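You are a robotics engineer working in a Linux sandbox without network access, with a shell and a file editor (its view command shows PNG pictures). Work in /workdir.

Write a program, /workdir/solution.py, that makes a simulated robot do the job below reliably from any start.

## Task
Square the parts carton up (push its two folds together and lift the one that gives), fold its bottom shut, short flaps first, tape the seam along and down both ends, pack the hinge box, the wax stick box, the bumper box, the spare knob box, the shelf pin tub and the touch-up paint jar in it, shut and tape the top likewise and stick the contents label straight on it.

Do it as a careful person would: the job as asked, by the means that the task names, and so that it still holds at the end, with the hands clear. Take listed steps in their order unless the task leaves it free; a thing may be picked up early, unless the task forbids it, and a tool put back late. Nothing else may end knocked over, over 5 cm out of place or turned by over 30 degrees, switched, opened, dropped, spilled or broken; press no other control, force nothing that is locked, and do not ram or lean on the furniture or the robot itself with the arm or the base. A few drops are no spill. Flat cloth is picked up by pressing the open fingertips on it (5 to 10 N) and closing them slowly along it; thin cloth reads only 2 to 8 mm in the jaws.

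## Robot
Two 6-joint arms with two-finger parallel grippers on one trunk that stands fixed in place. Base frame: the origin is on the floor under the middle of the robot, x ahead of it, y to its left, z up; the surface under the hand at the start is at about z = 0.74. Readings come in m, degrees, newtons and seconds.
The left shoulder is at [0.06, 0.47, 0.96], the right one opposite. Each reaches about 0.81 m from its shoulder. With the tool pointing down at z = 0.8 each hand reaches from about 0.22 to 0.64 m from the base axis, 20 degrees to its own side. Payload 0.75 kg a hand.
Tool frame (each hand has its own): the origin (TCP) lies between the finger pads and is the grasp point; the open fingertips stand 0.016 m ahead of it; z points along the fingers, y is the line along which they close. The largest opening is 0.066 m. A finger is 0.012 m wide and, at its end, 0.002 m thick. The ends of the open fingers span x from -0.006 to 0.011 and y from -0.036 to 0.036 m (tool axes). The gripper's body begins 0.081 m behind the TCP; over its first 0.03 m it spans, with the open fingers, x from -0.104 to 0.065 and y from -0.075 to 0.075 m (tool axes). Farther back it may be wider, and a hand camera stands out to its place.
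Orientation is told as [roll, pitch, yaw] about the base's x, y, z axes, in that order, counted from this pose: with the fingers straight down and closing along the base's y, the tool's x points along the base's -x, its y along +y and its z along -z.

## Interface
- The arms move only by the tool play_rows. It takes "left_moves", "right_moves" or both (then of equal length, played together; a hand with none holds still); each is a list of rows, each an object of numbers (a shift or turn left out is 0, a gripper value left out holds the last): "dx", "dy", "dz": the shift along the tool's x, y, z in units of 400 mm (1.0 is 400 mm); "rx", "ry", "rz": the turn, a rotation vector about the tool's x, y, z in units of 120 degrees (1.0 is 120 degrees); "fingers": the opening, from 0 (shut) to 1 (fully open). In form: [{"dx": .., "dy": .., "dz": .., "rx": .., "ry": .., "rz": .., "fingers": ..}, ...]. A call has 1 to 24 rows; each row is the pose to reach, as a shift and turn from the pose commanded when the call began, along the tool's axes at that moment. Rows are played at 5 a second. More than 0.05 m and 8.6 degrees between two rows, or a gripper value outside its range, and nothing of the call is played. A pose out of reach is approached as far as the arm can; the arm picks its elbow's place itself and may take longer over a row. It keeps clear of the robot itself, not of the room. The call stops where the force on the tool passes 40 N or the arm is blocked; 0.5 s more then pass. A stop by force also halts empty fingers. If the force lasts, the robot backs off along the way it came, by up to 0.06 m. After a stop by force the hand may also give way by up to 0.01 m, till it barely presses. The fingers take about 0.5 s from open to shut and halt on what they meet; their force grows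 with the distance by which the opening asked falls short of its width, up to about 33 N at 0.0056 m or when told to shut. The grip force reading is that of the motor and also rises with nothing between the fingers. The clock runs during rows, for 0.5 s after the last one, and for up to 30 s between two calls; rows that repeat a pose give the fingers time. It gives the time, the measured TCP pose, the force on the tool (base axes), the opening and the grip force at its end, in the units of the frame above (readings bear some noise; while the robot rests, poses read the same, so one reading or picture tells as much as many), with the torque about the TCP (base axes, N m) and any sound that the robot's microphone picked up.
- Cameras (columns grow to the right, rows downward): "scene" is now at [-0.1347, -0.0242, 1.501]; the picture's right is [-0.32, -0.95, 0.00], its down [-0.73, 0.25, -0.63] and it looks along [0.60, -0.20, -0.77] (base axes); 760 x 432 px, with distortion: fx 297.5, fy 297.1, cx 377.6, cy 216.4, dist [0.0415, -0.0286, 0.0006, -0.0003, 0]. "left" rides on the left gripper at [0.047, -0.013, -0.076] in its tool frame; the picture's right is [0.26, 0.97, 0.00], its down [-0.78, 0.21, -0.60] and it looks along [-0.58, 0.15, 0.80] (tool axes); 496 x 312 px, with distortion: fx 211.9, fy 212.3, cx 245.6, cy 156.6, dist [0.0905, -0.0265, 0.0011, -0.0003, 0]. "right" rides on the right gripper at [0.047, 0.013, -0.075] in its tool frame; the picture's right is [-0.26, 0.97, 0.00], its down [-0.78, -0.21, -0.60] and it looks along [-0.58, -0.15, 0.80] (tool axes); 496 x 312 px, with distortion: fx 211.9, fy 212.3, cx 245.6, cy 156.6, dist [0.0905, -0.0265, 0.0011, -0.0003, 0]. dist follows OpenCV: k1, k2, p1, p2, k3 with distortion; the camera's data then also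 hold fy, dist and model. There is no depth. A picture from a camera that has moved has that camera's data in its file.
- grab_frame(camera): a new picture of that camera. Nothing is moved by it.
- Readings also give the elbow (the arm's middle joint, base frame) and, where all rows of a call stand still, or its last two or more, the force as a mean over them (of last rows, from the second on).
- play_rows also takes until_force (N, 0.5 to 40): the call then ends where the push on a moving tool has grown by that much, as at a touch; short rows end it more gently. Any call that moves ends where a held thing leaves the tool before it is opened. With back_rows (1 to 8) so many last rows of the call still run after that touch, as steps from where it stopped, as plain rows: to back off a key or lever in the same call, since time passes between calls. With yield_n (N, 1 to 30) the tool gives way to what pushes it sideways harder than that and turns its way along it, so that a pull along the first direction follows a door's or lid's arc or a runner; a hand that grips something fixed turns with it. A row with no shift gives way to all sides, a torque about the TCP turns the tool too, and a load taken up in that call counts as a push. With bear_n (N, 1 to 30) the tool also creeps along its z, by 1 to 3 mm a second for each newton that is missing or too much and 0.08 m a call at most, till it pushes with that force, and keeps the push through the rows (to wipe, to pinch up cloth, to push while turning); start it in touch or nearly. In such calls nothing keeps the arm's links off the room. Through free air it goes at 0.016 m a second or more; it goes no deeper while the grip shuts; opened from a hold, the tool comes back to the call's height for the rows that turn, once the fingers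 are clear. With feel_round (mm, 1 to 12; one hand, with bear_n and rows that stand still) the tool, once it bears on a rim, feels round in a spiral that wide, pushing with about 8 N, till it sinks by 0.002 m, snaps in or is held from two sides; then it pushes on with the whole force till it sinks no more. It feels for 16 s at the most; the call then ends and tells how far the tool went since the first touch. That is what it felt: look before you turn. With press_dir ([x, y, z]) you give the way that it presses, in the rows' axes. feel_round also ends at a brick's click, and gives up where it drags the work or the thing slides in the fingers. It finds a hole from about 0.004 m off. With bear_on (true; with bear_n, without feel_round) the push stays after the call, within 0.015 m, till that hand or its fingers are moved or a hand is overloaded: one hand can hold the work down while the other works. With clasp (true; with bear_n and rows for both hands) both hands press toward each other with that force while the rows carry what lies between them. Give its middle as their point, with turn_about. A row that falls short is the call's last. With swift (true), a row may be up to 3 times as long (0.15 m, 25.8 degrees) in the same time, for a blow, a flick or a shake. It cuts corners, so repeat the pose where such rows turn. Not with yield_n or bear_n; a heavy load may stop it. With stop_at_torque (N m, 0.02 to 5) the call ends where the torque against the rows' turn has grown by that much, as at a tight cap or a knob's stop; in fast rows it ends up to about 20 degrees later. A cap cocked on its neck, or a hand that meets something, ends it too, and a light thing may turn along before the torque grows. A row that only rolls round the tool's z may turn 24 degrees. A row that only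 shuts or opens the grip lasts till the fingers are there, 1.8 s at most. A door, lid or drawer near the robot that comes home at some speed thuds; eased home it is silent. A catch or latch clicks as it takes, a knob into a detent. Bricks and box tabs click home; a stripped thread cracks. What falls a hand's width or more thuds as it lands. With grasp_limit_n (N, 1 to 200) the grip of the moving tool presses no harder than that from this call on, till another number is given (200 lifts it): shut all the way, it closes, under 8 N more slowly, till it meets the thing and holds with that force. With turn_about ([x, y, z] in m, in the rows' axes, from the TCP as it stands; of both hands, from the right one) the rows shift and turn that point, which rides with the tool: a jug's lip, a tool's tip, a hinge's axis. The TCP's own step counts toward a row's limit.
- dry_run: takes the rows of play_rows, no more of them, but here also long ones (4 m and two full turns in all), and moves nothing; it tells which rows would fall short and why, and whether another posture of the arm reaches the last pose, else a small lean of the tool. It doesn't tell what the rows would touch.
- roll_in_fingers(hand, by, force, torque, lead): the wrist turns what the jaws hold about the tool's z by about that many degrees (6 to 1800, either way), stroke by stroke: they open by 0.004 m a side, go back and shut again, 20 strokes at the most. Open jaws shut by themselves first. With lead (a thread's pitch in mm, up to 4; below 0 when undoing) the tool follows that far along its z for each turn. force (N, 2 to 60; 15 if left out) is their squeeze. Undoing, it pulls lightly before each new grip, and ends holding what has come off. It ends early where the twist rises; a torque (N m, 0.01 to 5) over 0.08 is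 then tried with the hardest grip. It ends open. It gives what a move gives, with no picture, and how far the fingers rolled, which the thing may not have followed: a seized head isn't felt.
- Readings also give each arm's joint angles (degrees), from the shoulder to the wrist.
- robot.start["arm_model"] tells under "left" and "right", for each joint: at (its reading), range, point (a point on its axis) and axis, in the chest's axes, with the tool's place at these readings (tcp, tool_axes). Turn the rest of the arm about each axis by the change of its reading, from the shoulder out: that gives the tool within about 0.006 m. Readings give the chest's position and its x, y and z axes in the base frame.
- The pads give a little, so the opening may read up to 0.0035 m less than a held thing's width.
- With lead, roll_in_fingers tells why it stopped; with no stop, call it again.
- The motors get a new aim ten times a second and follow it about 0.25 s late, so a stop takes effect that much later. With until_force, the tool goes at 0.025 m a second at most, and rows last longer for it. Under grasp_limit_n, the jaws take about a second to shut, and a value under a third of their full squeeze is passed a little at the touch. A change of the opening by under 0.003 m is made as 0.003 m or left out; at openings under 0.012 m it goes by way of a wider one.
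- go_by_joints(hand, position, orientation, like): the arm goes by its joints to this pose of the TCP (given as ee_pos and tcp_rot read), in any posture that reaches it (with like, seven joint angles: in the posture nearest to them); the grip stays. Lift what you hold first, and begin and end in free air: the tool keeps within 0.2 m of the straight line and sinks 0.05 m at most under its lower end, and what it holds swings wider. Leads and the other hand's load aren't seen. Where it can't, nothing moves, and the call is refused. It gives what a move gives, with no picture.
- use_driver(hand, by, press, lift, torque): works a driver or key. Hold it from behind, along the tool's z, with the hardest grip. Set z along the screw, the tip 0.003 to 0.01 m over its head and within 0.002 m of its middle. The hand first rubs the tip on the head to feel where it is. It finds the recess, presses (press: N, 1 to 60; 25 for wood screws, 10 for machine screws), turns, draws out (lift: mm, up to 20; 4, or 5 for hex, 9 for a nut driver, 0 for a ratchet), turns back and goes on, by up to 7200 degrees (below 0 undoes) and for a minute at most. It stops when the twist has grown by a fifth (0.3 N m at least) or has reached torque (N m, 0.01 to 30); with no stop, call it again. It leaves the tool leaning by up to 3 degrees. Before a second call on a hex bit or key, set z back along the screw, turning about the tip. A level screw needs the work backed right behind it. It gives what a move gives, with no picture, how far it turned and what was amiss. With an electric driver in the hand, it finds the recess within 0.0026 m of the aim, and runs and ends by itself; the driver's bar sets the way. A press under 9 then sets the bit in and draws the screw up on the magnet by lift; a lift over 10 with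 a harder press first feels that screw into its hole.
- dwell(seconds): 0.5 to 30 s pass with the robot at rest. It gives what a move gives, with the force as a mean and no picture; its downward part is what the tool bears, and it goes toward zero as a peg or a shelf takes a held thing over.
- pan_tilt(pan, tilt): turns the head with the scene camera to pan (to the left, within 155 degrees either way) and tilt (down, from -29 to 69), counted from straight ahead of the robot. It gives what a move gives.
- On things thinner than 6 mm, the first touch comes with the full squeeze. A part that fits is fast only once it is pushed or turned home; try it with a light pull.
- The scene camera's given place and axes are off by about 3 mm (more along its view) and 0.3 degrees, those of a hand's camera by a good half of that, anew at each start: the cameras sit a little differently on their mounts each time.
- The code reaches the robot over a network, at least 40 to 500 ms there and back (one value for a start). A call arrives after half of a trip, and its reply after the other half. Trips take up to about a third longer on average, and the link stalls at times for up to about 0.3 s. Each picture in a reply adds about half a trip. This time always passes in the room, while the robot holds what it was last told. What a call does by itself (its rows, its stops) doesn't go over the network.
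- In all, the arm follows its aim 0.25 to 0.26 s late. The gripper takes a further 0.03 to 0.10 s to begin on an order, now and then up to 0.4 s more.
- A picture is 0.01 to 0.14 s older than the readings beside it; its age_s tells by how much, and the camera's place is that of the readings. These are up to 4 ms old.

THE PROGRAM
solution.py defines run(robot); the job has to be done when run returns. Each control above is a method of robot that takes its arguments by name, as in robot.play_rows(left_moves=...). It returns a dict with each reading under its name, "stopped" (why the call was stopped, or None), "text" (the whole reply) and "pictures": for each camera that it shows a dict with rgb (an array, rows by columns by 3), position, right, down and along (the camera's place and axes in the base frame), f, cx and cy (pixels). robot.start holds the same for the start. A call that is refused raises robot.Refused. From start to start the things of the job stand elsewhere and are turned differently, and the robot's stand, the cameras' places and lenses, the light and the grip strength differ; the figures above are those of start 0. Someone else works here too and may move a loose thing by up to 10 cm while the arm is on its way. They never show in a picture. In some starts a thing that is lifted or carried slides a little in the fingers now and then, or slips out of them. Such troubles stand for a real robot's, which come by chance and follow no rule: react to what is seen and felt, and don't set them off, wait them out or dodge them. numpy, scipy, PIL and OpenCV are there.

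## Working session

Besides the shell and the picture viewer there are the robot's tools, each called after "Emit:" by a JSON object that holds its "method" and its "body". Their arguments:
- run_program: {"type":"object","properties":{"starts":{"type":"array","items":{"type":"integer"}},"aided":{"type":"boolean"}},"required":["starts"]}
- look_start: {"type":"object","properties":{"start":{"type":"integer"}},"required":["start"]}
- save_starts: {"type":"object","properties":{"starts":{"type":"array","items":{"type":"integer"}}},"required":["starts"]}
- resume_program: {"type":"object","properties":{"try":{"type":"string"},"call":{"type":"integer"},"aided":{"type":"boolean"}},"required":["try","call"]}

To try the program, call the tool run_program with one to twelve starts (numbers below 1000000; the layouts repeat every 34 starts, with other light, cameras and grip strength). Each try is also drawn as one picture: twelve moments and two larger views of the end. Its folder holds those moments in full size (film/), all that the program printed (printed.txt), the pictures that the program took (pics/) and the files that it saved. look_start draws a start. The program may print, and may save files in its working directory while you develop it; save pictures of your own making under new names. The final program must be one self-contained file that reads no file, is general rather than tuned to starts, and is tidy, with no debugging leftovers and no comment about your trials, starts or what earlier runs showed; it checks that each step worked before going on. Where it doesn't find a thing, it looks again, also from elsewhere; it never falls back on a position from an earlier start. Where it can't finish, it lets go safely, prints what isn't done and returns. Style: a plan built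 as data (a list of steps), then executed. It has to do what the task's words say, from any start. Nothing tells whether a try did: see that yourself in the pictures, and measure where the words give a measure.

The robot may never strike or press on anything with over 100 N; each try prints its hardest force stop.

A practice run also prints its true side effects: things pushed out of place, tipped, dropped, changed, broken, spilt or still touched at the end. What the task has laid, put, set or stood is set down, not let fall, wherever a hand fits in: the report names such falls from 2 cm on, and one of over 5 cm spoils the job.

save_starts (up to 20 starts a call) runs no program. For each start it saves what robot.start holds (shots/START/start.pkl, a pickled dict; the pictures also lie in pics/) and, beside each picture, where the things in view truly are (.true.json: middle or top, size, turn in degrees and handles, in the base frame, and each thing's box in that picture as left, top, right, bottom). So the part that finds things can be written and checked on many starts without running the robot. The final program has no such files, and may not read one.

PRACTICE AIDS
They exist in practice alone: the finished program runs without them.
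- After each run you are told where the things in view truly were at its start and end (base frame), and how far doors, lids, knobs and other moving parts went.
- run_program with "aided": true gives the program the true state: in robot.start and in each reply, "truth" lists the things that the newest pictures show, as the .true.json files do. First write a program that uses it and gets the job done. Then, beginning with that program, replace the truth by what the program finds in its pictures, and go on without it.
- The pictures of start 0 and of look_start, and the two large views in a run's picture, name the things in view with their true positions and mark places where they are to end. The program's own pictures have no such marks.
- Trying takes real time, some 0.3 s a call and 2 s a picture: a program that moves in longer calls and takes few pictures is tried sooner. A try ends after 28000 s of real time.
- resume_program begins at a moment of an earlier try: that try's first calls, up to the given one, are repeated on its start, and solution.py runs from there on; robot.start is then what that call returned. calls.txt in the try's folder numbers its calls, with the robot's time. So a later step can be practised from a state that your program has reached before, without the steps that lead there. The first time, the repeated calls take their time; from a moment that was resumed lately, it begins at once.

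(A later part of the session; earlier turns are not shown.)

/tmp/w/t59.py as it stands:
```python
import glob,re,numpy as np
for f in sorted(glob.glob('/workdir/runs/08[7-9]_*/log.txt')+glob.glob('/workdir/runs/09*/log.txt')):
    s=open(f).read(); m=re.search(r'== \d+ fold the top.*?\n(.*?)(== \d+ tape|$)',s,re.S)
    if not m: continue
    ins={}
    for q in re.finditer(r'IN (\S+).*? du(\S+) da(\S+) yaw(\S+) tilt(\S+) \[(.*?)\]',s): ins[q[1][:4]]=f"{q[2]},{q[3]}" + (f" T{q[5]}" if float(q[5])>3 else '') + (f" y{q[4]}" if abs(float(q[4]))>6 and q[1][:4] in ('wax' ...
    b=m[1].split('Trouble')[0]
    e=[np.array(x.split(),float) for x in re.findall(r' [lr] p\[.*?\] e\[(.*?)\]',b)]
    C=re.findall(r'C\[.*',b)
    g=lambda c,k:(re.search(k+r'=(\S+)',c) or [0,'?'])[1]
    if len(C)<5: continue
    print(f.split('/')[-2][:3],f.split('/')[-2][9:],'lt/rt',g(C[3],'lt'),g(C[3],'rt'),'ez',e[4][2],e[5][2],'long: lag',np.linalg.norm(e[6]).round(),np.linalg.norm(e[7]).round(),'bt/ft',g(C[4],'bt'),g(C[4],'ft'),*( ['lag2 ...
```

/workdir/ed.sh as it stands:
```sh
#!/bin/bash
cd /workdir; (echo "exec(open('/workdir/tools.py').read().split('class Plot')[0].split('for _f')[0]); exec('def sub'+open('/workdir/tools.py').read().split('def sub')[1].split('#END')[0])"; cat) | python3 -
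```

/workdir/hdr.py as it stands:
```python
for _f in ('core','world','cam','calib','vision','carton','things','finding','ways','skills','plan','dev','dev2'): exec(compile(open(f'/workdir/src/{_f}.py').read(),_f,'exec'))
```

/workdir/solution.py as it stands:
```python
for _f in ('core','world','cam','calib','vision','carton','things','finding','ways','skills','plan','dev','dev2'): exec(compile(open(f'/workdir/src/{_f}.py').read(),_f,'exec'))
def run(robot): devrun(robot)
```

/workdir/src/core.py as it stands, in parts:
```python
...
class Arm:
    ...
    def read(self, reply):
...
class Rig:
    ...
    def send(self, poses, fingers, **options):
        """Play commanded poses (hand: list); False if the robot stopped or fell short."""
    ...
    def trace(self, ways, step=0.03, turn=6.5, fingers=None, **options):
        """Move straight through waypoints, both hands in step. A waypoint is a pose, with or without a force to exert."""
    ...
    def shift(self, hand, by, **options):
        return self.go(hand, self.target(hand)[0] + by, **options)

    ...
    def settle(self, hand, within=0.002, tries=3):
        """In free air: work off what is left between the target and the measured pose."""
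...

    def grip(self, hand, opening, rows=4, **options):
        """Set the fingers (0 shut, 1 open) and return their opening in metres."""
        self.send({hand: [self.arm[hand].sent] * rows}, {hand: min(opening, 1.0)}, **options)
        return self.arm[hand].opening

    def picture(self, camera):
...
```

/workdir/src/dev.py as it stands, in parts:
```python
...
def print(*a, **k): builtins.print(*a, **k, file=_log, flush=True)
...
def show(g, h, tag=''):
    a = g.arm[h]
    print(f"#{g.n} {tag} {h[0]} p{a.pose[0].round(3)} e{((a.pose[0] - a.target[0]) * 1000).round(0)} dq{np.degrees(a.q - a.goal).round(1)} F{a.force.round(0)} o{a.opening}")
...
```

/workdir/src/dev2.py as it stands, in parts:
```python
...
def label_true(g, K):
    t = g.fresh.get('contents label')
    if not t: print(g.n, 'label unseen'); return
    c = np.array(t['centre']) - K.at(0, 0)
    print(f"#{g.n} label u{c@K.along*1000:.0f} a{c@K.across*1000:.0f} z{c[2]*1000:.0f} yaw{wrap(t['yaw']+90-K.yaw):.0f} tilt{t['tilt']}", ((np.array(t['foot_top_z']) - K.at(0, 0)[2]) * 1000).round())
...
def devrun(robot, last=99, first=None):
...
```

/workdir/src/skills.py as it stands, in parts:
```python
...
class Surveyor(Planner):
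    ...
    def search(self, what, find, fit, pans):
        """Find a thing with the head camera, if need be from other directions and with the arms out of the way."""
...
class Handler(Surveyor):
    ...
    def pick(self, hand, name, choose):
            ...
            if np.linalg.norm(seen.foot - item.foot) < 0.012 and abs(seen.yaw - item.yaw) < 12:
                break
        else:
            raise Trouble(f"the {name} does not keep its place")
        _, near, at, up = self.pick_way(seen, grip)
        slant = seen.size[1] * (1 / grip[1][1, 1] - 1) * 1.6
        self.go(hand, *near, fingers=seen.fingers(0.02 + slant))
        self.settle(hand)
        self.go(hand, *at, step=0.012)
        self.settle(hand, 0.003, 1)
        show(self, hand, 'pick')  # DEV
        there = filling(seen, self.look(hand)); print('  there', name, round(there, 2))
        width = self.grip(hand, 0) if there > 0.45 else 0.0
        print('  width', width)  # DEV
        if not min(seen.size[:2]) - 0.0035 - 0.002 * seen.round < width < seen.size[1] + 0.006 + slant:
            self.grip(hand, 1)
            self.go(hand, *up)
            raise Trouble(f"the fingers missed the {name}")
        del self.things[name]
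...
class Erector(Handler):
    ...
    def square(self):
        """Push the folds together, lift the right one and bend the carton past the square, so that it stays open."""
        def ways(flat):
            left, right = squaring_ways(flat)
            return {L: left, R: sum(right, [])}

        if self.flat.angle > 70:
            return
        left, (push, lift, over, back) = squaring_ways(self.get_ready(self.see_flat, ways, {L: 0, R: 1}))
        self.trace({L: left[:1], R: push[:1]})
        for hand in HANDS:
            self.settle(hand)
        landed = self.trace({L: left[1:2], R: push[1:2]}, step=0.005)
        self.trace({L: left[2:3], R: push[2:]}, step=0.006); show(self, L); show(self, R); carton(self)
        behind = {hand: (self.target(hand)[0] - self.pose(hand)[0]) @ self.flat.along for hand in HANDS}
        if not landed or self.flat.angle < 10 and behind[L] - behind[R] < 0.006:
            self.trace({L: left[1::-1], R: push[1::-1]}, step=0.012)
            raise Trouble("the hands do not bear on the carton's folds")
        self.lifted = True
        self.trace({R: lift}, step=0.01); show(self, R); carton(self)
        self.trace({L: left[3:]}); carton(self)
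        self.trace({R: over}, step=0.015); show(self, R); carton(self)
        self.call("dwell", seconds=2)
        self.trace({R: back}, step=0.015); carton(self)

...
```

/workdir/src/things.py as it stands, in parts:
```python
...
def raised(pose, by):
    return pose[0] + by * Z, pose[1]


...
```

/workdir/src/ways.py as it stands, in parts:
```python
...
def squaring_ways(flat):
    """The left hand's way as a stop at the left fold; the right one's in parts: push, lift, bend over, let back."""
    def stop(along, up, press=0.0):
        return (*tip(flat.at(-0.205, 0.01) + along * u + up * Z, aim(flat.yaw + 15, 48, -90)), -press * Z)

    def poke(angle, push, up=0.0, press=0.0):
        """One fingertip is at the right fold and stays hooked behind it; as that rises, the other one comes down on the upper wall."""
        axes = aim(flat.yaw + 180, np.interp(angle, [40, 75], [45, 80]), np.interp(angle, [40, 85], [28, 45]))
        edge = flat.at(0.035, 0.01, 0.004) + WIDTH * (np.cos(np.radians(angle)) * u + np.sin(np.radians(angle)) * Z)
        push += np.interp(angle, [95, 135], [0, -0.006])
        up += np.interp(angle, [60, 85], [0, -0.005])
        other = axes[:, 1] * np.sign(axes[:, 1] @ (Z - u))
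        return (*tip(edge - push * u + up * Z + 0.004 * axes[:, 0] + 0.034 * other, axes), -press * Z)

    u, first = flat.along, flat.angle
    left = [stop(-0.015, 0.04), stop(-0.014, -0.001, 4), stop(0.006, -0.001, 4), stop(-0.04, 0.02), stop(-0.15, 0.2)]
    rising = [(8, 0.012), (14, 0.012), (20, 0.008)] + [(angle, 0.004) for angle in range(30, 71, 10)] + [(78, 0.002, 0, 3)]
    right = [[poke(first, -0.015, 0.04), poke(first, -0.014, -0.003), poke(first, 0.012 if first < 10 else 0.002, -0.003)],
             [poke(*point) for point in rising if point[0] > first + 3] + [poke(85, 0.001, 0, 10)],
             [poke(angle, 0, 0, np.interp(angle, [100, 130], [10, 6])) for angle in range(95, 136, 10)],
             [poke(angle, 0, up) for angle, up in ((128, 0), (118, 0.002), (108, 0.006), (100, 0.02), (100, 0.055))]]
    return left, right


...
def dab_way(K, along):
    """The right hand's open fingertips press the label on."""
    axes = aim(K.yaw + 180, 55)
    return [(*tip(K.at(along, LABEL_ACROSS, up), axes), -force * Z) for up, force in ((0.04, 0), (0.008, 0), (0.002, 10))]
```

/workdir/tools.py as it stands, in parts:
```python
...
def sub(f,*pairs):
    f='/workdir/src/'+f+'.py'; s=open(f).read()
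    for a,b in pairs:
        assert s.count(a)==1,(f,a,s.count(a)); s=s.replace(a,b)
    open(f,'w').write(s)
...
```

```bash
cd /workdir && for f in runs/090_*/log.txt; do echo $(echo $f | cut -d/ -f2) $(awk '/== 8 /,/== 9 /' $f | grep -E "  [lr] p\[| C\[" | tail -10 | sed 's/dq\[[^]]*\]//; s/ o0.*//; s/^#[0-9]* //; s/p\[[^]]*\]//; s/ y-[0-9]* t[0-9]*//' | head -6| tr '\n' ' ' | cut -c1-230); done; echo; grep -B7 -A3 ">> 255" runs/090_start74/log.txt | cut -c1-200;  grep -B12 -A32 ">> 501" runs/090_start80/log.txt | cut -c1-200
```

```text
090_start69 l e[9. 8. 1.] F[2. 6. 5.] r e[ 5. -11. 1.] F[ 2. -12. -0.] r e[ 4. -7. 3.] F[-2. -5. 10.] r e[ 5. -6. 6.] F[-4. -6. 11.]
090_start70 l e[-0. 0. -0.] F[ 8. -11. -1.] r e[ 0. 0. -0.] F[-5. 3. 1.] l e[-0. 0. -0.] F[ 8. -12. 1.] r e[-0. 0. 0.] F[-5. 3. 2.] l e[-0. 0. -0.] F[ 6. -8. 1.] r e[-0. 0. 0.] F[-5. 5. 1.]
090_start71 l e[8. 8. 1.] F[ 0. 10. 8.] r e[ 4. -10. 2.] F[ 1. -14. -1.] r e[ 3. -6. 4.] F[ 0. -5. 9.] r e[ 1. -6. 1.] F[-2. -4. 3.]
090_start73 l e[ 0. 0. -0.] F[ 3. -7. 1.] r e[ 0. -0. -0.] F[-4. 3. 1.] l e[ 0. 0. -0.] F[ 7. -12. 0.] r e[0. 0. 0.] F[-6. 6. 2.] l e[7. 4. 2.] F[1. 8. 9.] r e[ 3. -17. 3.] F[ -0. -13. 0.]
090_start74 C[0.37, -0.269, 0.742] lw=2 l e[5. 5. 1.] F[-10. 21. 11.] r e[ 3. -14. 3.] F[ 6. -17. 0.] C[0.37, -0.266, 0.742] lw=2 r e[-0. -5. 4.] F[ 1. -3. 17.] C[0.37, -0.269, 0.743] lw=87
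090_start75 l e[11. 9. 1.] F[ 0. 11. 10.] r e[ 5. -10. 2.] F[ -2. -14. 3.] r e[ 4. -8. 4.] F[-2. -6. 10.] r e[ 5. -4. 6.] F[ 1. -0. 7.]
090_start79 l e[12. 9. 1.] F[1. 9. 6.] r e[ 3. -9. 3.] F[ -5. -11. 4.] C[0.373, -0.221, 0.742] lw=2 r e[ 4. -6. 4.] F[ 3. -3. 13.] C[0.372, -0.224, 0.742] lw=84 C[0.372, -0.223, 0.742] lw=83
090_start80 l e[9. 8. 1.] F[2. 7. 9.] r e[ 4. -11. 2.] F[ -1. -14. 2.] r e[ 3. -7. 4.] F[ 7. -4. 17.] r e[ 4. -6. 7.] F[-8. -8. 10.]
090_start82 l e[6. 8. 2.] F[-6. 15. 9.] r e[ 2. -11. 2.] F[ 1. -13. 1.] r e[ 1. -7. 4.] F[-3. -4. 11.] r e[ 3. -6. 2.] F[2. 0. 5.]
090_start84 C[0.38, -0.252, 0.742] lw=2 l e[0. 0. 0.] F[-6. 8. 4.] r e[0. 0. 0.] F[-4. 2. -0.] C[0.38, -0.254, 0.742] lw=2 l e[ 0. 0. -0.] F[-11. 21. 14.] r e[ 0. 0. -0.] F[-4. 0. 0.]
090_start86 l e[10. 6. 2.] F[ 1. 9. 10.] r e[ 3. -12. 2.] F[ -3. -10. 1.] C[0.373, -0.225, 0.742] lw=2 r e[ 5. -6. 4.] F[ 1. -3. 15.] C[0.373, -0.227, 0.743] lw=85 C[0.373, -0.227, 0.742] lw=85
090_start87 l e[11. 9. 0.] F[-5. 14. 9.] r e[ 4. -10. 3.] F[ -2. -15. 1.] r e[ 4. -7. 3.] F[ 6. -1. 14.] r e[ 4. -4. 6.] F[-5. -6. 5.]

  goal [ 0.378 -0.35   0.74 ] -84
#244 see flat carton at [ 0.501 -0.362] -110.3 [0.39 0.98]
#245 see flat carton at [ 0.501 -0.362] -110.3 [0.39 0.99]
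#247 see flat carton at [ 0.501 -0.362] -110.3 err [1. 0.] [0.39 0.96]
#251 see flat carton at [ 0.383 -0.351] -90.3 err [ 1. -1.] [0.43 0.93]
#252 see flat carton at [ 0.383 -0.351] -90.3 err [ 0. -1.] [0.42 0.92]
#254 see flat carton at [ 0.383 -0.351] -90.3 err [ 1. -1.] [0.43 0.94]
   >> 255 ['stopped in row 15 (right hand): the force on the tool passed its limit at 46 N (the readings are from after the stop); the commanded pose is now the m']
#257 see flat carton at [ 0.383 -0.353] -87.5 err [ 1. -1.] [0.44 0.92]
#258 see flat carton at [ 0.383 -0.353] -87.4 err [ 0. -1.] [0.44 0.91]
#263 see flat carton at [ 0.383 -0.352] -87.4 err [ 0. -0.] [0.41 0.91]
  width 0.0309
#473 see carton at [ 0.361 -0.001] -78.8 sh 2 fl [ 1. -0.] err [-1. -2. -0.] 0.5 sh 2.4 true 0 1 [0.99]
#476 see carton at [ 0.363 -0.001] -78.8 sh 2 fl [1. 1.] err [ 2. -2. -0.] 0.1 sh 2.2 true 0 0 1 1 [0.99]
#481 in l p[0.356 0.043 0.811] e[-0.  1. -4.] dq[-0.   0.2  0.3  0.2 -0.4 -0. ] F[ 10. -16.  -2.] o0.0309
#484 in l p[0.358 0.042 0.776] e[ 0. -0. -0.] dq[ 0.  -0.   0.1  0.1 -0.3 -0.3] F[-4.  7. -0.] o0.0309
#485 at l p[0.355 0.057 0.765] e[-0.  2. -1.] dq[0.  0.1 0.2 0.1 0.1 0.3] F[-3.  4.  2.] o0.0309
  inside 0.8461538461538461
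   IN wax stick box du-3 da1 yaw-0 tilt0 [ 7. 29.]
KEEP 14 pack the wax stick box time 949.3 n 491
== 15 pack the bumper box t=949 real 1040
#492 see carton at [ 0.362 -0.001] -78.8 sh 2 fl [ 1. -1.] err [ 2. -2. -0.] 0.0 sh 2.4 true 0 0 1 1 [0.98]
#498 see bumper box [2. 0.] -0 [0.9  0.95]
   >> 501 ['stopped in row 5 (left hand): the force on the tool passed its limit at 40 N (the readings are from after the stop); the commanded pose is now the mea']
#501 pick l p[0.322 0.5   0.759] e[0. 0. 0.] dq[0. 0. 0. 0. 0. 0.] F[-5. -3.  5.] o0.0595
  there bumper box 0.85
   >> 503 ['stopped in row 1 (left hand): the force on the tool passed its limit at 40 N (the readings are from after the stop); the commanded pose is now the mea']
  width 0.0382
#505 see carton at [ 0.361 -0.001] -78.9 sh 2 fl [ 1. -0.] err [ 0. -2. -0.] -0.0 sh 2.4 true 0 1 1 [0.99]
#511 see carton at [ 0.363 -0.001] -79.0 sh 2 fl [1. 2.] err [ 2. -2. -0.] -0.1 sh 2.1 true 0 0 1 1 [1.]
#514 in l p[ 0.367 -0.057  0.815] e[-2.  1. -1.] dq[-0.1 -0.2  0.4  0.2 -0.2 -0. ] F[ 0. -2.  2.] o0.0402
#517 in l p[ 0.366 -0.056  0.773] e[-1.  1. -4.] dq[-0.   0.3  0.1  0.2 -0.1 -0.4] F[ 1. -1. -4.] o0.0402
#519 at l p[ 0.37  -0.072  0.77 ] e[ 0. -1.  3.] dq[-0.  -0.3  0.1  0.1 -0.1 -0.3] F[ 1. -0.  0.] o0.0402
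  inside 0.16666666666666666
   IN bumper box du-583 da80 yaw78 tilt0 [ 0. 20.]
Trouble: the bumper box is not in the carton
#531 see hinge box [3. 5.] 4 [0.91 0.95]
#531 see bumper box [3. 4.] 0 [0.55 0.69]
#531 see spare knob box [2. 2.] -77 [0.79 0.87]
#531 see shelf pin tub [2. 3.] 0 [0.96 0.91]
#531 see touch-up paint jar [-0.  1.] 0 [0.9 0.9]
#534 see carton at [0.361 0.   ] -78.6 sh 1 fl [ 0. -0.] err [-17. -39.  48.] 4.4 sh 1.3 true 0 [0.99]
#535 see carton at [ 0.361 -0.001] -78.8 sh 2 fl [ 2. -0.] err [-17. -40.  48.] 4.2 sh 1.8 true 0 [0.99]
#538 see bumper box [2. 1.] 0 [0.86 0.93]
#542 pick l p[0.327 0.503 0.76 ] e[2. 1. 0.] dq[ 0.   0.2 -0.2 -0.3 -0.3  0.1] F[-1. -1.  2.] o0.06
  there bumper box 0.91
  width 0.0382
#546 see carton at [ 0.361 -0.001] -78.9 sh 2 fl [ 2. -0.] err [-1. -1.  0.] -0.5 sh 2.3 true 0 [0.98]
#552 see carton at [ 0.363 -0.001] -78.8 sh 2 fl [1. 2.] err [ 3. -2. -0.] 0.0 sh 2.4 true 0 0 1 1 [0.99]
#558 in l p[ 0.37  -0.056  0.816] e[ 0.  2. -0.] dq[ 0.1 -0.2  0.3  0.4 -0.1 -0.6] F[-7.  9.  1.] o0.0382
#561 in l p[ 0.368 -0.058  0.778] e[ 1. -0.  1.] dq[ 0.1 -0.1  0.1 -0.7 -0.1  0.6] F[-8. 10.  2.] o0.0382
#562 at l p[ 0.372 -0.072  0.767] e[ 2. -1. -0.] dq[ 0.1  0.1 -0.  -0.6 -0.7  0.6] F[ 3. -4. -0.] o0.0382
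  inside 1.0
   IN bumper box du-4 da3 yaw-0 tilt0 [ 7. 27.]
KEEP 15 pack the bumper box time 1085.6 n 568
== 16 pack the hinge box t=1086 real 1163
```

```bash
cd /workdir && ./ed.sh <<'E'
sub('skills',('''        self.trace({L: left[2:3], R: push[2:]}, step=0.006); show''','''        self.trace({L: left[2:3]}, step=0.005); show(self, L)
        self.trace({R: push[2:]}, step=0.006); show'''),
('''        self.go(hand, *at, step=0.012)
        self.settle(hand, 0.003, 1)
        show''','''        if not self.go(hand, *at, step=0.012):
            self.go(hand, *raised(at, 0.004), step=0.012)
        self.settle(hand, 0.003, 1)
        show'''))
sub('ways',("stop(0.006, -0.001, 4)","stop(0.004, -0.001, 4)"))
sub('core',('''        self.send({hand: [self.arm[hand].sent] * rows}, {hand: min(opening, 1.0)}, **options)
        return self.arm[hand].opening
''','''        for _ in range(3):
            if self.send({hand: [self.arm[hand].sent] * rows}, {hand: min(opening, 1.0)}):
                break
            self.shift(hand, 0.003 * Z)
        return self.arm[hand].opening
'''),("def grip(self, hand, opening, rows=4, **options):","def grip(self, hand, opening, rows=4):"),
('"""Set the fingers (0 shut, 1 open) and return their opening in metres."""','"""Set the fingers (0 shut, 1 open) and return their opening in metres. A stop halts them, so they are then told again."""'))
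E
grep -n "\.grip(.*=\|\.shift(" src/{core,world,skills,plan}.py | grep -v "= self.grip"; python3 lint.py; for f in runs/090_*/log.txt; do echo $(echo $f | cut -d/ -f2) $(awk '/== 23/,0' $f | grep -E "label (u|pivot|at)|  turn|  goal" | sed 's/^#[0-9]* label //; s/ z[-0-9]* / /; s/ tilt.*//; s/  label //' | awk '/turn|goal/{printf "%s ",$0; next}/pivot/{printf "[P%.1f %.2f] ",$2,$3; next}/^at/{print "AT", $NF; next}{printf "%s,%s,%s ",$1,$2,$3}' | cut -c1-250); done; for f in runs/090_*/log.txt; do echo $f $(grep -E "^  tape \[" $f | sed 's/  tape //; s/, /,/g; s/0\././g; s/-\.0/0/g' | tr '\n' ' '); done; python3 /tmp/w/t59.py | tail -10 | cut -c1-150
cat hdr.py - > solution.py <<'E'
def run(robot): devrun(robot, last=10)
E
```

```text
src/core.py:436:            self.shift(hand, 0.003 * Z)
no attribute sum return errors(x), {camera: sum(g.sum() > 12 for g, shot in zip(good, shots) if s
lint done
090_start69 turn -40 u-135,a237,yaw63 u13,a45,yaw-2 [P-1.1 0.88] u4,a44,yaw-1 u4,a44,yaw-1 u2,a45,yaw-1 u2,a45,yaw-1 u2,a45,yaw-1 u-0,a45,yaw-1 u-1,a45,yaw-0 u1,a44,yaw-1 AT -1.560579862901747
090_start70
090_start71 turn -35 u-158,a217,yaw58 u14,a41,yaw-2 [P-2.6 1.00] u5,a43,yaw-1 u4,a43,yaw-1 u3,a43,yaw-1 u3,a43,yaw-1 u3,a43,yaw-1 u2,a43,yaw-1 u2,a43,yaw-1 u3,a43,yaw-1 AT -0.9893876814323832
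090_start73 turn -35 u-83,a151,yaw51 u13,a41,yaw-1 [P-0.5 1.00] u3,a45,yaw-0 u3,a45,yaw-0 u2,a45,yaw-0 u2,a45,yaw-0 u-14,a44,yaw4 u-17,a44,yaw5 u-18,a45,yaw5 u2,a45,yaw-0 AT 0.11176567058872422
090_start74 goal [ 0.355 -0.135 0.792] -71 turn -35 u-134,a156,yaw65 u13,a45,yaw-0 [P0.1 0.96] u1,a44,yaw-1 u1,a44,yaw-0 u0,a44,yaw-0 u1,a45,yaw-1 u1,a45,yaw-1 u1,a45,yaw-1 u1,a45,yaw-1 u-0,a44,yaw-1 AT -1.3438850947145937
090_start75 turn -35 u-126,a232,yaw65 u10,a47,yaw-0 [P-0.7 1.00] u3,a45,yaw-0 u2,a46,yaw-0 u1,a46,yaw-0 u1,a46,yaw-0 u-4,a46,yaw2 u-6,a47,yaw2 u-8,a48,yaw2 u0,a47,yaw-1 AT -0.09448328909143555
090_start79 turn -40 u-127,a292,yaw44 u15,a42,yaw-2 [P-0.6 0.85] u4,a44,yaw-2 u4,a44,yaw-1 u4,a45,yaw-2 u4,a45,yaw-2 u4,a45,yaw-2 u4,a45,yaw-2 u3,a45,yaw-1 u4,a45,yaw-1 AT -1.0151285386620614
090_start80 turn -35 u-142,a231,yaw62 u10,a46,yaw-1 [P-1.9 0.76] u0,a44,yaw-1 u-1,a44,yaw-1 u-2,a44,yaw-1 u-3,a45,yaw-1 u-5,a45,yaw0 u-5,a45,yaw0 u-5,a45,yaw0 u-2,a44,yaw-1 AT -0.852027960712185
090_start82 turn -35 u-134,a218,yaw59 u13,a44,yaw-1 [P0.7 0.83] u4,a44,yaw0 u3,a45,yaw0 u3,a45,yaw0 u3,a45,yaw0 u-17,a43,yaw3 u-24,a45,yaw5 u-29,a46,yaw6 u3,a45,yaw-1 AT -0.4184524929178792
090_start84
090_start86 goal [ 0.367 -0.21 0.792] -66 turn -40 u-27,a183,yaw56 u14,a45,yaw-1 [P-1.3 0.80] u5,a45,yaw-1 u5,a45,yaw-1 u3,a45,yaw-1 u3,a45,yaw-1 u3,a45,yaw-1 u3,a45,yaw-1 u2,a45,yaw-1 u3,a44,yaw-1 AT -1.182047889718575
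090_start87 turn -40 u-114,a218,yaw73 u15,a42,yaw-1 [P0.8 0.71] u2,a42,yaw-1 u2,a42,yaw0 u1,a43,yaw0 u1,a43,yaw0 u-0,a43,yaw0 u-3,a44,yaw0 u-4,a44,yaw1 u1,a42,yaw-0 AT -0.41662484007885325
runs/090_start69/log.txt [.7,.7,.7,.7,.7,.1,.0] [.8,.8,.7,.2,0,.0,0] [.7,.8,.7,.8,.7,.8,.8] [.7,.7,.7,.6,.7,.3,.8]
runs/090_start70/log.txt
runs/090_start71/log.txt [.8,.8,.8,.8,.8,.2,.0] [.8,.8,.8,.8,.9,.2,.0] [.8,.9,.8,.8,.9,.9,.9] [.7,.7,.7,.2,.7,.8,.8]
runs/090_start73/log.txt [.9,.8,.8,.8,.8,.1,0] [.9,.9,.9,.9,.9,.2,0] [.8,.8,.8,.8,.8,.9,.9] [.8,.7,.7,.7,.7,.8,.8]
runs/090_start74/log.txt [.8,.7,.8,.7,.7,.1,.0] [.8,.8,.8,.8,.8,.1,0] [.8,.8,.8,.8,.8,.8,.8] [.7,.7,.6,.7,.7,.8,.7]
runs/090_start75/log.txt [.8,.8,.8,.7,.8,.1,.0] [.8,.8,.8,.8,.8,.2,.0] [.7,.7,.7,.7,.7,.8,.9] [.7,.7,.7,.7,.7,.7,.6]
runs/090_start79/log.txt [.8,.8,.8,.8,.8,.0,.0] [.8,.8,.8,.2,.0,.0,.0] [.8,.8,.7,.7,.8,.8,.8] [.8,.8,.8,.8,.7,.3,.8]
runs/090_start80/log.txt [.8,.8,.8,.8,.8,.1,.0] [.8,.8,.8,.9,.8,.2,.1] [.7,.8,.8,.8,.8,.8,.8] [.8,.7,.6,.6,.7,.8,.8]
runs/090_start82/log.txt [.9,.8,.8,.7,.8,.1,0] [.9,.9,.9,.1,.0,-.1,0] [.7,.7,.7,.8,.8,.8,.8] [.6,.6,.6,.5,.5,.2,.8]
runs/090_start84/log.txt
runs/090_start86/log.txt [.8,.8,.8,.7,.8,.1,.0] [.8,.7,.7,.7,.7,.0,0] [.8,.8,.8,.8,.8,.8,.9] [.6,.6,.6,.6,.7,.7,.7]
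runs/090_start87/log.txt [.7,.7,.7,.8,.7,.3,.0] [.9,.8,.8,.8,.8,.0,0] [.8,.7,.7,.7,.8,.8,.8] [.7,.6,.6,.6,.8,.8,.8]
090 69 lt/rt 139 139 ez 1.0 -2.0 long: lag 2.0 5.0 bt/ft ? ? lag2 3.0 7.0 wax:-1,1 bump:2,1 hing:-0,5 touc:9,-0 T5 shel:1,-2 T4 spar:2,6
090 71 lt/rt 139 140 ez 1.0 -0.0 long: lag 1.0 6.0 bt/ft ? ? lag2 6.0 6.0 wax:2,-1 bump:2,3 hing:-0,8 touc:6,-4 T5 shel:-1,-1 T8 spar:0,-1
090 73 lt/rt 139 139 ez -1.0 0.0 long: lag 4.0 5.0 bt/ft ? ? lag2 4.0 7.0 wax:1,-2 bump:-2,-1 hing:-0,2 touc:7,-5 T6 shel:-1,-3 T7 spar:1,4
090 74 lt/rt 139 139 ez 0.0 -3.0 long: lag 1.0 5.0 bt/ft ? ? lag2 4.0 6.0 wax:-1,-1 bump:1,-1 hing:-3,1 touc:8,-5 shel:0,-5 T8 spar:-3,3
090 75 lt/rt 139 139 ez -0.0 -5.0 long: lag 2.0 4.0 bt/ft ? ? lag2 5.0 7.0 wax:-2,-1 bump:-1,1 hing:-2,4 touc:4,-3 T5 shel:-1,-2 T8 spar:-4,5
090 79 lt/rt 139 139 ez 1.0 -5.0 long: lag 1.0 6.0 bt/ft ? ? lag2 5.0 5.0 wax:2,2 bump:3,2 hing:-0,6 touc:6,-2 shel:-0,-2 T8 spar:-1,5
090 80 lt/rt 139 139 ez -1.0 -3.0 long: lag 4.0 5.0 bt/ft ? ? lag2 4.0 8.0 wax:-3,1 bump:-4,3 hing:-2,5 touc:5,-3 T6 shel:-0,-3 T7 spar:-0,4
090 82 lt/rt 139 139 ez 1.0 -2.0 long: lag 1.0 2.0 bt/ft ? ? lag2 3.0 8.0 wax:-0,1 bump:-1,1 hing:-0,3 touc:7,-6 shel:1,-4 T8 spar:-3,3
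090 86 lt/rt 139 139 ez 3.0 -1.0 long: lag 3.0 5.0 bt/ft ? ? lag2 5.0 8.0 wax:3,-2 bump:-0,-2 hing:2,4 touc:7,-4 T6 shel:2,-5 T8 spar:-2,3
090 87 lt/rt 139 140 ez 0.0 -2.0 long: lag 0.0 2.0 bt/ft ? ? lag2 3.0 5.0 wax:0,1 bump:1,-0 hing:-2,4 touc:7,-2 T5 shel:1,-4 T6 spar:-2,4
```

```bash
cd /workdir && cat > /tmp/w/t62.py <<'E'
import glob,re,sys
for f in sorted(glob.glob('/workdir/runs/089_*/log.txt')+glob.glob('/workdir/runs/09*/log.txt')):
    s=open(f).read()
    for tag in sys.argv[1:]:
        m=re.search(r'== \d+ tape the '+tag+r'.*?\n(.*?)(== \d+ |$)',s,re.S)
        if not m: continue
        b=m[1]
        for part in b.split('Trouble'):
            rows=re.findall(r'^\d+ r\((-1[3-4]\d),(-?\d+),(-\d+)\) lean (\d+) e\[(.*?)\] F\[(.*?)\]',part,re.M)
            rows=[r for r in rows if int(r[3])>60]
            t=re.findall(r'tape \[(.*)\]',part)
            tr=re.findall(r'true   \[.*?\] \[\s*\S+\s+(\S+)',part); gs=re.findall(r'gun 0\S+ (\S+)',part)
            if len(t)<2: continue
            print(f.split('/')[-2].replace('_start',' '),tag[0],gs[-1:],' | '.join(f"{r[0]},{r[2]} l{r[3]} e{r[4].split()[0]},{r[4].split()[2]} F{r[5].split()[0]},{r[5].split()[2]}" for r in rows[-2:]).replace('.',''),'piv',tr[-2:],'tail',sum(float(x)>.45 for x in t[1].split(',')[:5]))
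E
python3 /tmp/w/t62.py bottom;  python3 /tmp/w/t62.py top
```

```text
089 34 b ['32.6'] -139,-21 l68 e-2,-9 F-15,-6 | -138,-67 l68 e0,3 F-7,-4 piv ['1.', '-0.2'] tail 5
089 39 b ['24.6'] -137,-21 l68 e-1,-9 F-16,-6 | -137,-70 l67 e1,-1 F-6,-5 piv ['-0.3', '-1.7'] tail 5
089 42 b ['32.9'] -133,-20 l69 e-1,-10 F-9,-7 | -134,-71 l68 e0,-2 F-1,-3 piv ['-0.8', '-2.3'] tail 5
089 43 b ['29.3'] -136,-20 l69 e-1,-11 F-10,-8 | -135,-68 l68 e1,-1 F0,-4 piv ['-5.1', '-4.8'] tail 5
089 44 b ['27.1'] -138,-23 l68 e0,-11 F-13,-6 | -137,-73 l68 e2,-2 F6,-3 piv ['-0.6', '-0.4'] tail 5
089 46 b ['33.2'] -135,-20 l69 e0,-11 F-4,-7 | -135,-68 l69 e1,-1 F0,-3 piv ['-1.9', '-1.6'] tail 5
089 47 b ['33.0'] -135,-18 l69 e0,-9 F-18,-7 | -134,-66 l68 e2,2 F6,-3 piv ['0.4', '-3.4'] tail 5
089 48 b ['24.8'] -134,-19 l69 e0,-11 F-6,-7 | -133,-68 l69 e2,-3 F-2,-4 piv ['-0.8', '-4.7'] tail 1
089 48 b ['25.0'] -134,-22 l68 e-0,-11 F-5,-7 | -134,-69 l68 e1,1 F-11,-3 piv ['0.4', '-0.8'] tail 3
089 49 b ['33.3'] -135,-24 l69 e-1,-15 F-12,-8 | -134,-72 l68 e2,-4 F4,-4 piv ['-0.8', '-0.6'] tail 5
089 50 b ['25.4'] -136,-21 l68 e1,-9 F-16,-8 | -135,-67 l68 e2,1 F-1,-4 piv ['-2.8', '-2.7'] tail 5
089 51 b ['32.9'] -137,-21 l69 e-2,-11 F-2,-6 | -136,-66 l69 e-1,-0 F1,-3 piv ['-1.1', '-1.7'] tail 5
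089 52 b ['33.0'] -135,-20 l69 e-1,-10 F-3,-7 | -135,-68 l68 e-0,-1 F-3,-3 piv ['-1.1', '-2.'] tail 5
090 69 b ['22.0'] -137,-24 l68 e1,-10 F-10,-7 | -136,-71 l68 e2,-0 F-10,-4 piv ['-3.4', '-3.4'] tail 3
090 71 b ['21.3'] -135,-25 l67 e2,-11 F-9,-6 | -136,-73 l66 e3,-1 F3,-3 piv ['-0.8', '-1.9'] tail 5
090 73 b ['33.1'] -138,-19 l68 e-2,-7 F-9,-7 | -137,-68 l68 e-2,-2 F-3,-4 piv ['-0.5', '-1.'] tail 5
090 74 b ['32.6'] -135,-21 l69 e1,-11 F-4,-7 | -136,-70 l68 e2,-2 F-1,-4 piv ['-0.9', '-0.8'] tail 5
090 75 b ['28.1'] -138,-22 l68 e-2,-9 F-4,-7 | -138,-71 l67 e-0,-1 F6,-3 piv ['-0.4', '-0.4'] tail 5
090 79 b ['33.0'] -134,-23 l69 e2,-12 F-3,-7 | -133,-70 l68 e3,-2 F-2,-4 piv ['-2.3', '-2.9'] tail 3
090 80 b ['29.1'] -136,-23 l69 e0,-11 F-6,-7 | -136,-74 l68 e1,-5 F4,-3 piv ['-1.3', '-1.6'] tail 5
090 82 b ['21.7'] -136,-23 l68 e1,-12 F-13,-6 | -137,-72 l67 e1,-1 F11,-2 piv ['-0.7', '-1.3'] tail 3
090 86 b ['33.4'] -136,-20 l69 e-1,-9 F-1,-8 | -134,-66 l69 e1,1 F6,-3 piv ['-2.4', '-2.5'] tail 5
090 87 b ['33.2'] -136,-21 l69 e-1,-12 F-15,-8 | -136,-67 l68 e1,-0 F11,-2 piv ['-4.6', '-6.6'] tail 5
089 34 t []  piv [] tail 5
089 39 t ['23.9'] -137,-20 l63 e2,-8 F-12,-7 | -136,-52 l63 e3,-0 F4,-2 piv ['3.9', '2.2'] tail 5
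089 42 t ['33.5'] -134,-20 l64 e0,-8 F-11,-8 | -133,-46 l65 e1,3 F-2,-2 piv ['-0.4', '-1.6'] tail 5
089 43 t ['29.1'] -136,-22 l65 e0,-11 F-17,-7 | -135,-48 l65 e1,2 F-6,-4 piv ['-1.', '-1.8'] tail 5
089 44 t ['27.4'] -137,-24 l64 e1,-12 F-7,-8 | -137,-51 l65 e2,0 F3,-3 piv ['-1.3', '-2.5'] tail 4
089 46 t ['32.7'] -135,-24 l65 e0,-13 F-10,-8 | -136,-51 l65 e-0,-1 F-9,-4 piv ['-2.', '-3.1'] tail 5
089 47 t ['32.9'] -134,-21 l66 e-0,-13 F-11,-8 | -136,-49 l65 e0,1 F-2,-3 piv ['0.4', '-0.2'] tail 5
089 48 t ['25.2'] -135,-18 l64 e1,-7 F-3,-7 | -135,-47 l65 e1,2 F-4,-3 piv ['-0.2', '-2.1'] tail 2
089 49 t ['33.1'] -134,-21 l66 e0,-13 F-3,-7 | -135,-50 l65 e1,-1 F1,-3 piv ['-0.6', '-1.6'] tail 5
089 50 t ['26.0'] -135,-17 l65 e2,-8 F-12,-8 | -135,-47 l65 e2,1 F-5,-3 piv ['-1.8', '-3.1'] tail 5
089 51 t ['33.3'] -137,-21 l65 e-1,-12 F-18,-8 | -137,-47 l65 e-0,1 F1,-3 piv ['-1.3', '-1.4'] tail 5
089 52 t ['32.5'] -135,-22 l65 e-0,-11 F-11,-8 | -135,-50 l65 e0,-0 F-13,-2 piv ['-1.6', '-2.8'] tail 5
090 69 t ['21.2'] -134,-20 l65 e1,-9 F-11,-6 | -135,-51 l65 e2,0 F-12,-4 piv ['-2.7', '-4.5'] tail 5
090 71 t ['22.5'] -136,-22 l64 e1,-10 F-4,-5 | -136,-55 l63 e3,-1 F4,-2 piv ['-0.4', '-1.8'] tail 4
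090 73 t ['33.7'] -136,-20 l64 e0,-9 F-2,-6 | -136,-46 l64 e1,4 F0,-3 piv ['0.2', '-0.3'] tail 5
090 74 t ['32.8'] -136,-22 l65 e1,-11 F-11,-9 | -136,-50 l65 e1,0 F-15,-4 piv ['-0.2', '-1.'] tail 5
090 75 t ['27.6'] -137,-18 l65 e-1,-8 F-4,-6 | -137,-49 l65 e-1,2 F-11,-5 piv ['-1.2', '-2.2'] tail 5
090 79 t ['32.9'] -134,-22 l65 e1,-12 F-10,-8 | -136,-52 l65 e1,-2 F-9,-5 piv ['-1.2', '-1.2'] tail 5
090 80 t ['28.4'] -136,-22 l64 e2,-9 F-10,-8 | -134,-48 l65 e2,3 F-9,-2 piv ['-2.1', '-3.1'] tail 5
090 82 t ['22.0'] -137,-22 l64 e0,-9 F-11,-8 | -136,-50 l64 e1,2 F-6,-3 piv ['-0.1', '-0.8'] tail 5
090 86 t ['33.3'] -135,-20 l65 e0,-9 F-12,-7 | -134,-47 l66 e-0,2 F-11,-4 piv ['-0.8', '-1.4'] tail 5
090 87 t ['32.9'] -135,-21 l65 e2,-12 F-12,-7 | -135,-47 l65 e2,1 F-2,-3 piv ['-4.', '-7.6'] tail 5
```

```bash
cd /workdir && ./ed.sh <<'E'
sub('ways',("twist / 2, (force - 1, 0)), (-0.134, -tail - 0.003, end, twist, (force - 1, 0)),","twist / 2, (force, 0)), (-0.134, -tail - 0.003, end, twist, (force + 2, 0)),"),
("((0.04, 0), (0.008, 0), (0.002, 10))]","((0.045, 0), (0.022, 0), (0.007, 0), (0.002, 10))]"))
sub('skills',('''            _, over, on = dab_way(K, along)
            self.trace({R: [over, on]}, step=0.012); label_true(self, K)
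            self.trace({R: [over]}, step=0.012)
''','''            _, over, near, on = dab_way(K, along)
            self.trace({R: [over, near, on]}, step=0.012); label_true(self, K)
            self.trace({R: [near, over]}, step=0.012)
'''),("min(self.tape_force + 1.5, 9)","min(self.tape_force + 1.5, 8)"))
E
python3 lint.py; T=30 python3 mock.py 13 559.1 2>&1 | tail -2
cat hdr.py - > solution.py <<'E'
def run(robot): devrun(robot)
E
T=30 python3 mock.py 13 559.1 2>&1 | tail -2
```

```text
no attribute sum return errors(x), {camera: sum(g.sum() > 12 for g, shot in zip(good, shots) if s
lint done
  goal [ 0.378 -0.125  0.877] -64
mock ok
  label at [ 0.0553 -0.1605  0.    ] 0
mock ok
```

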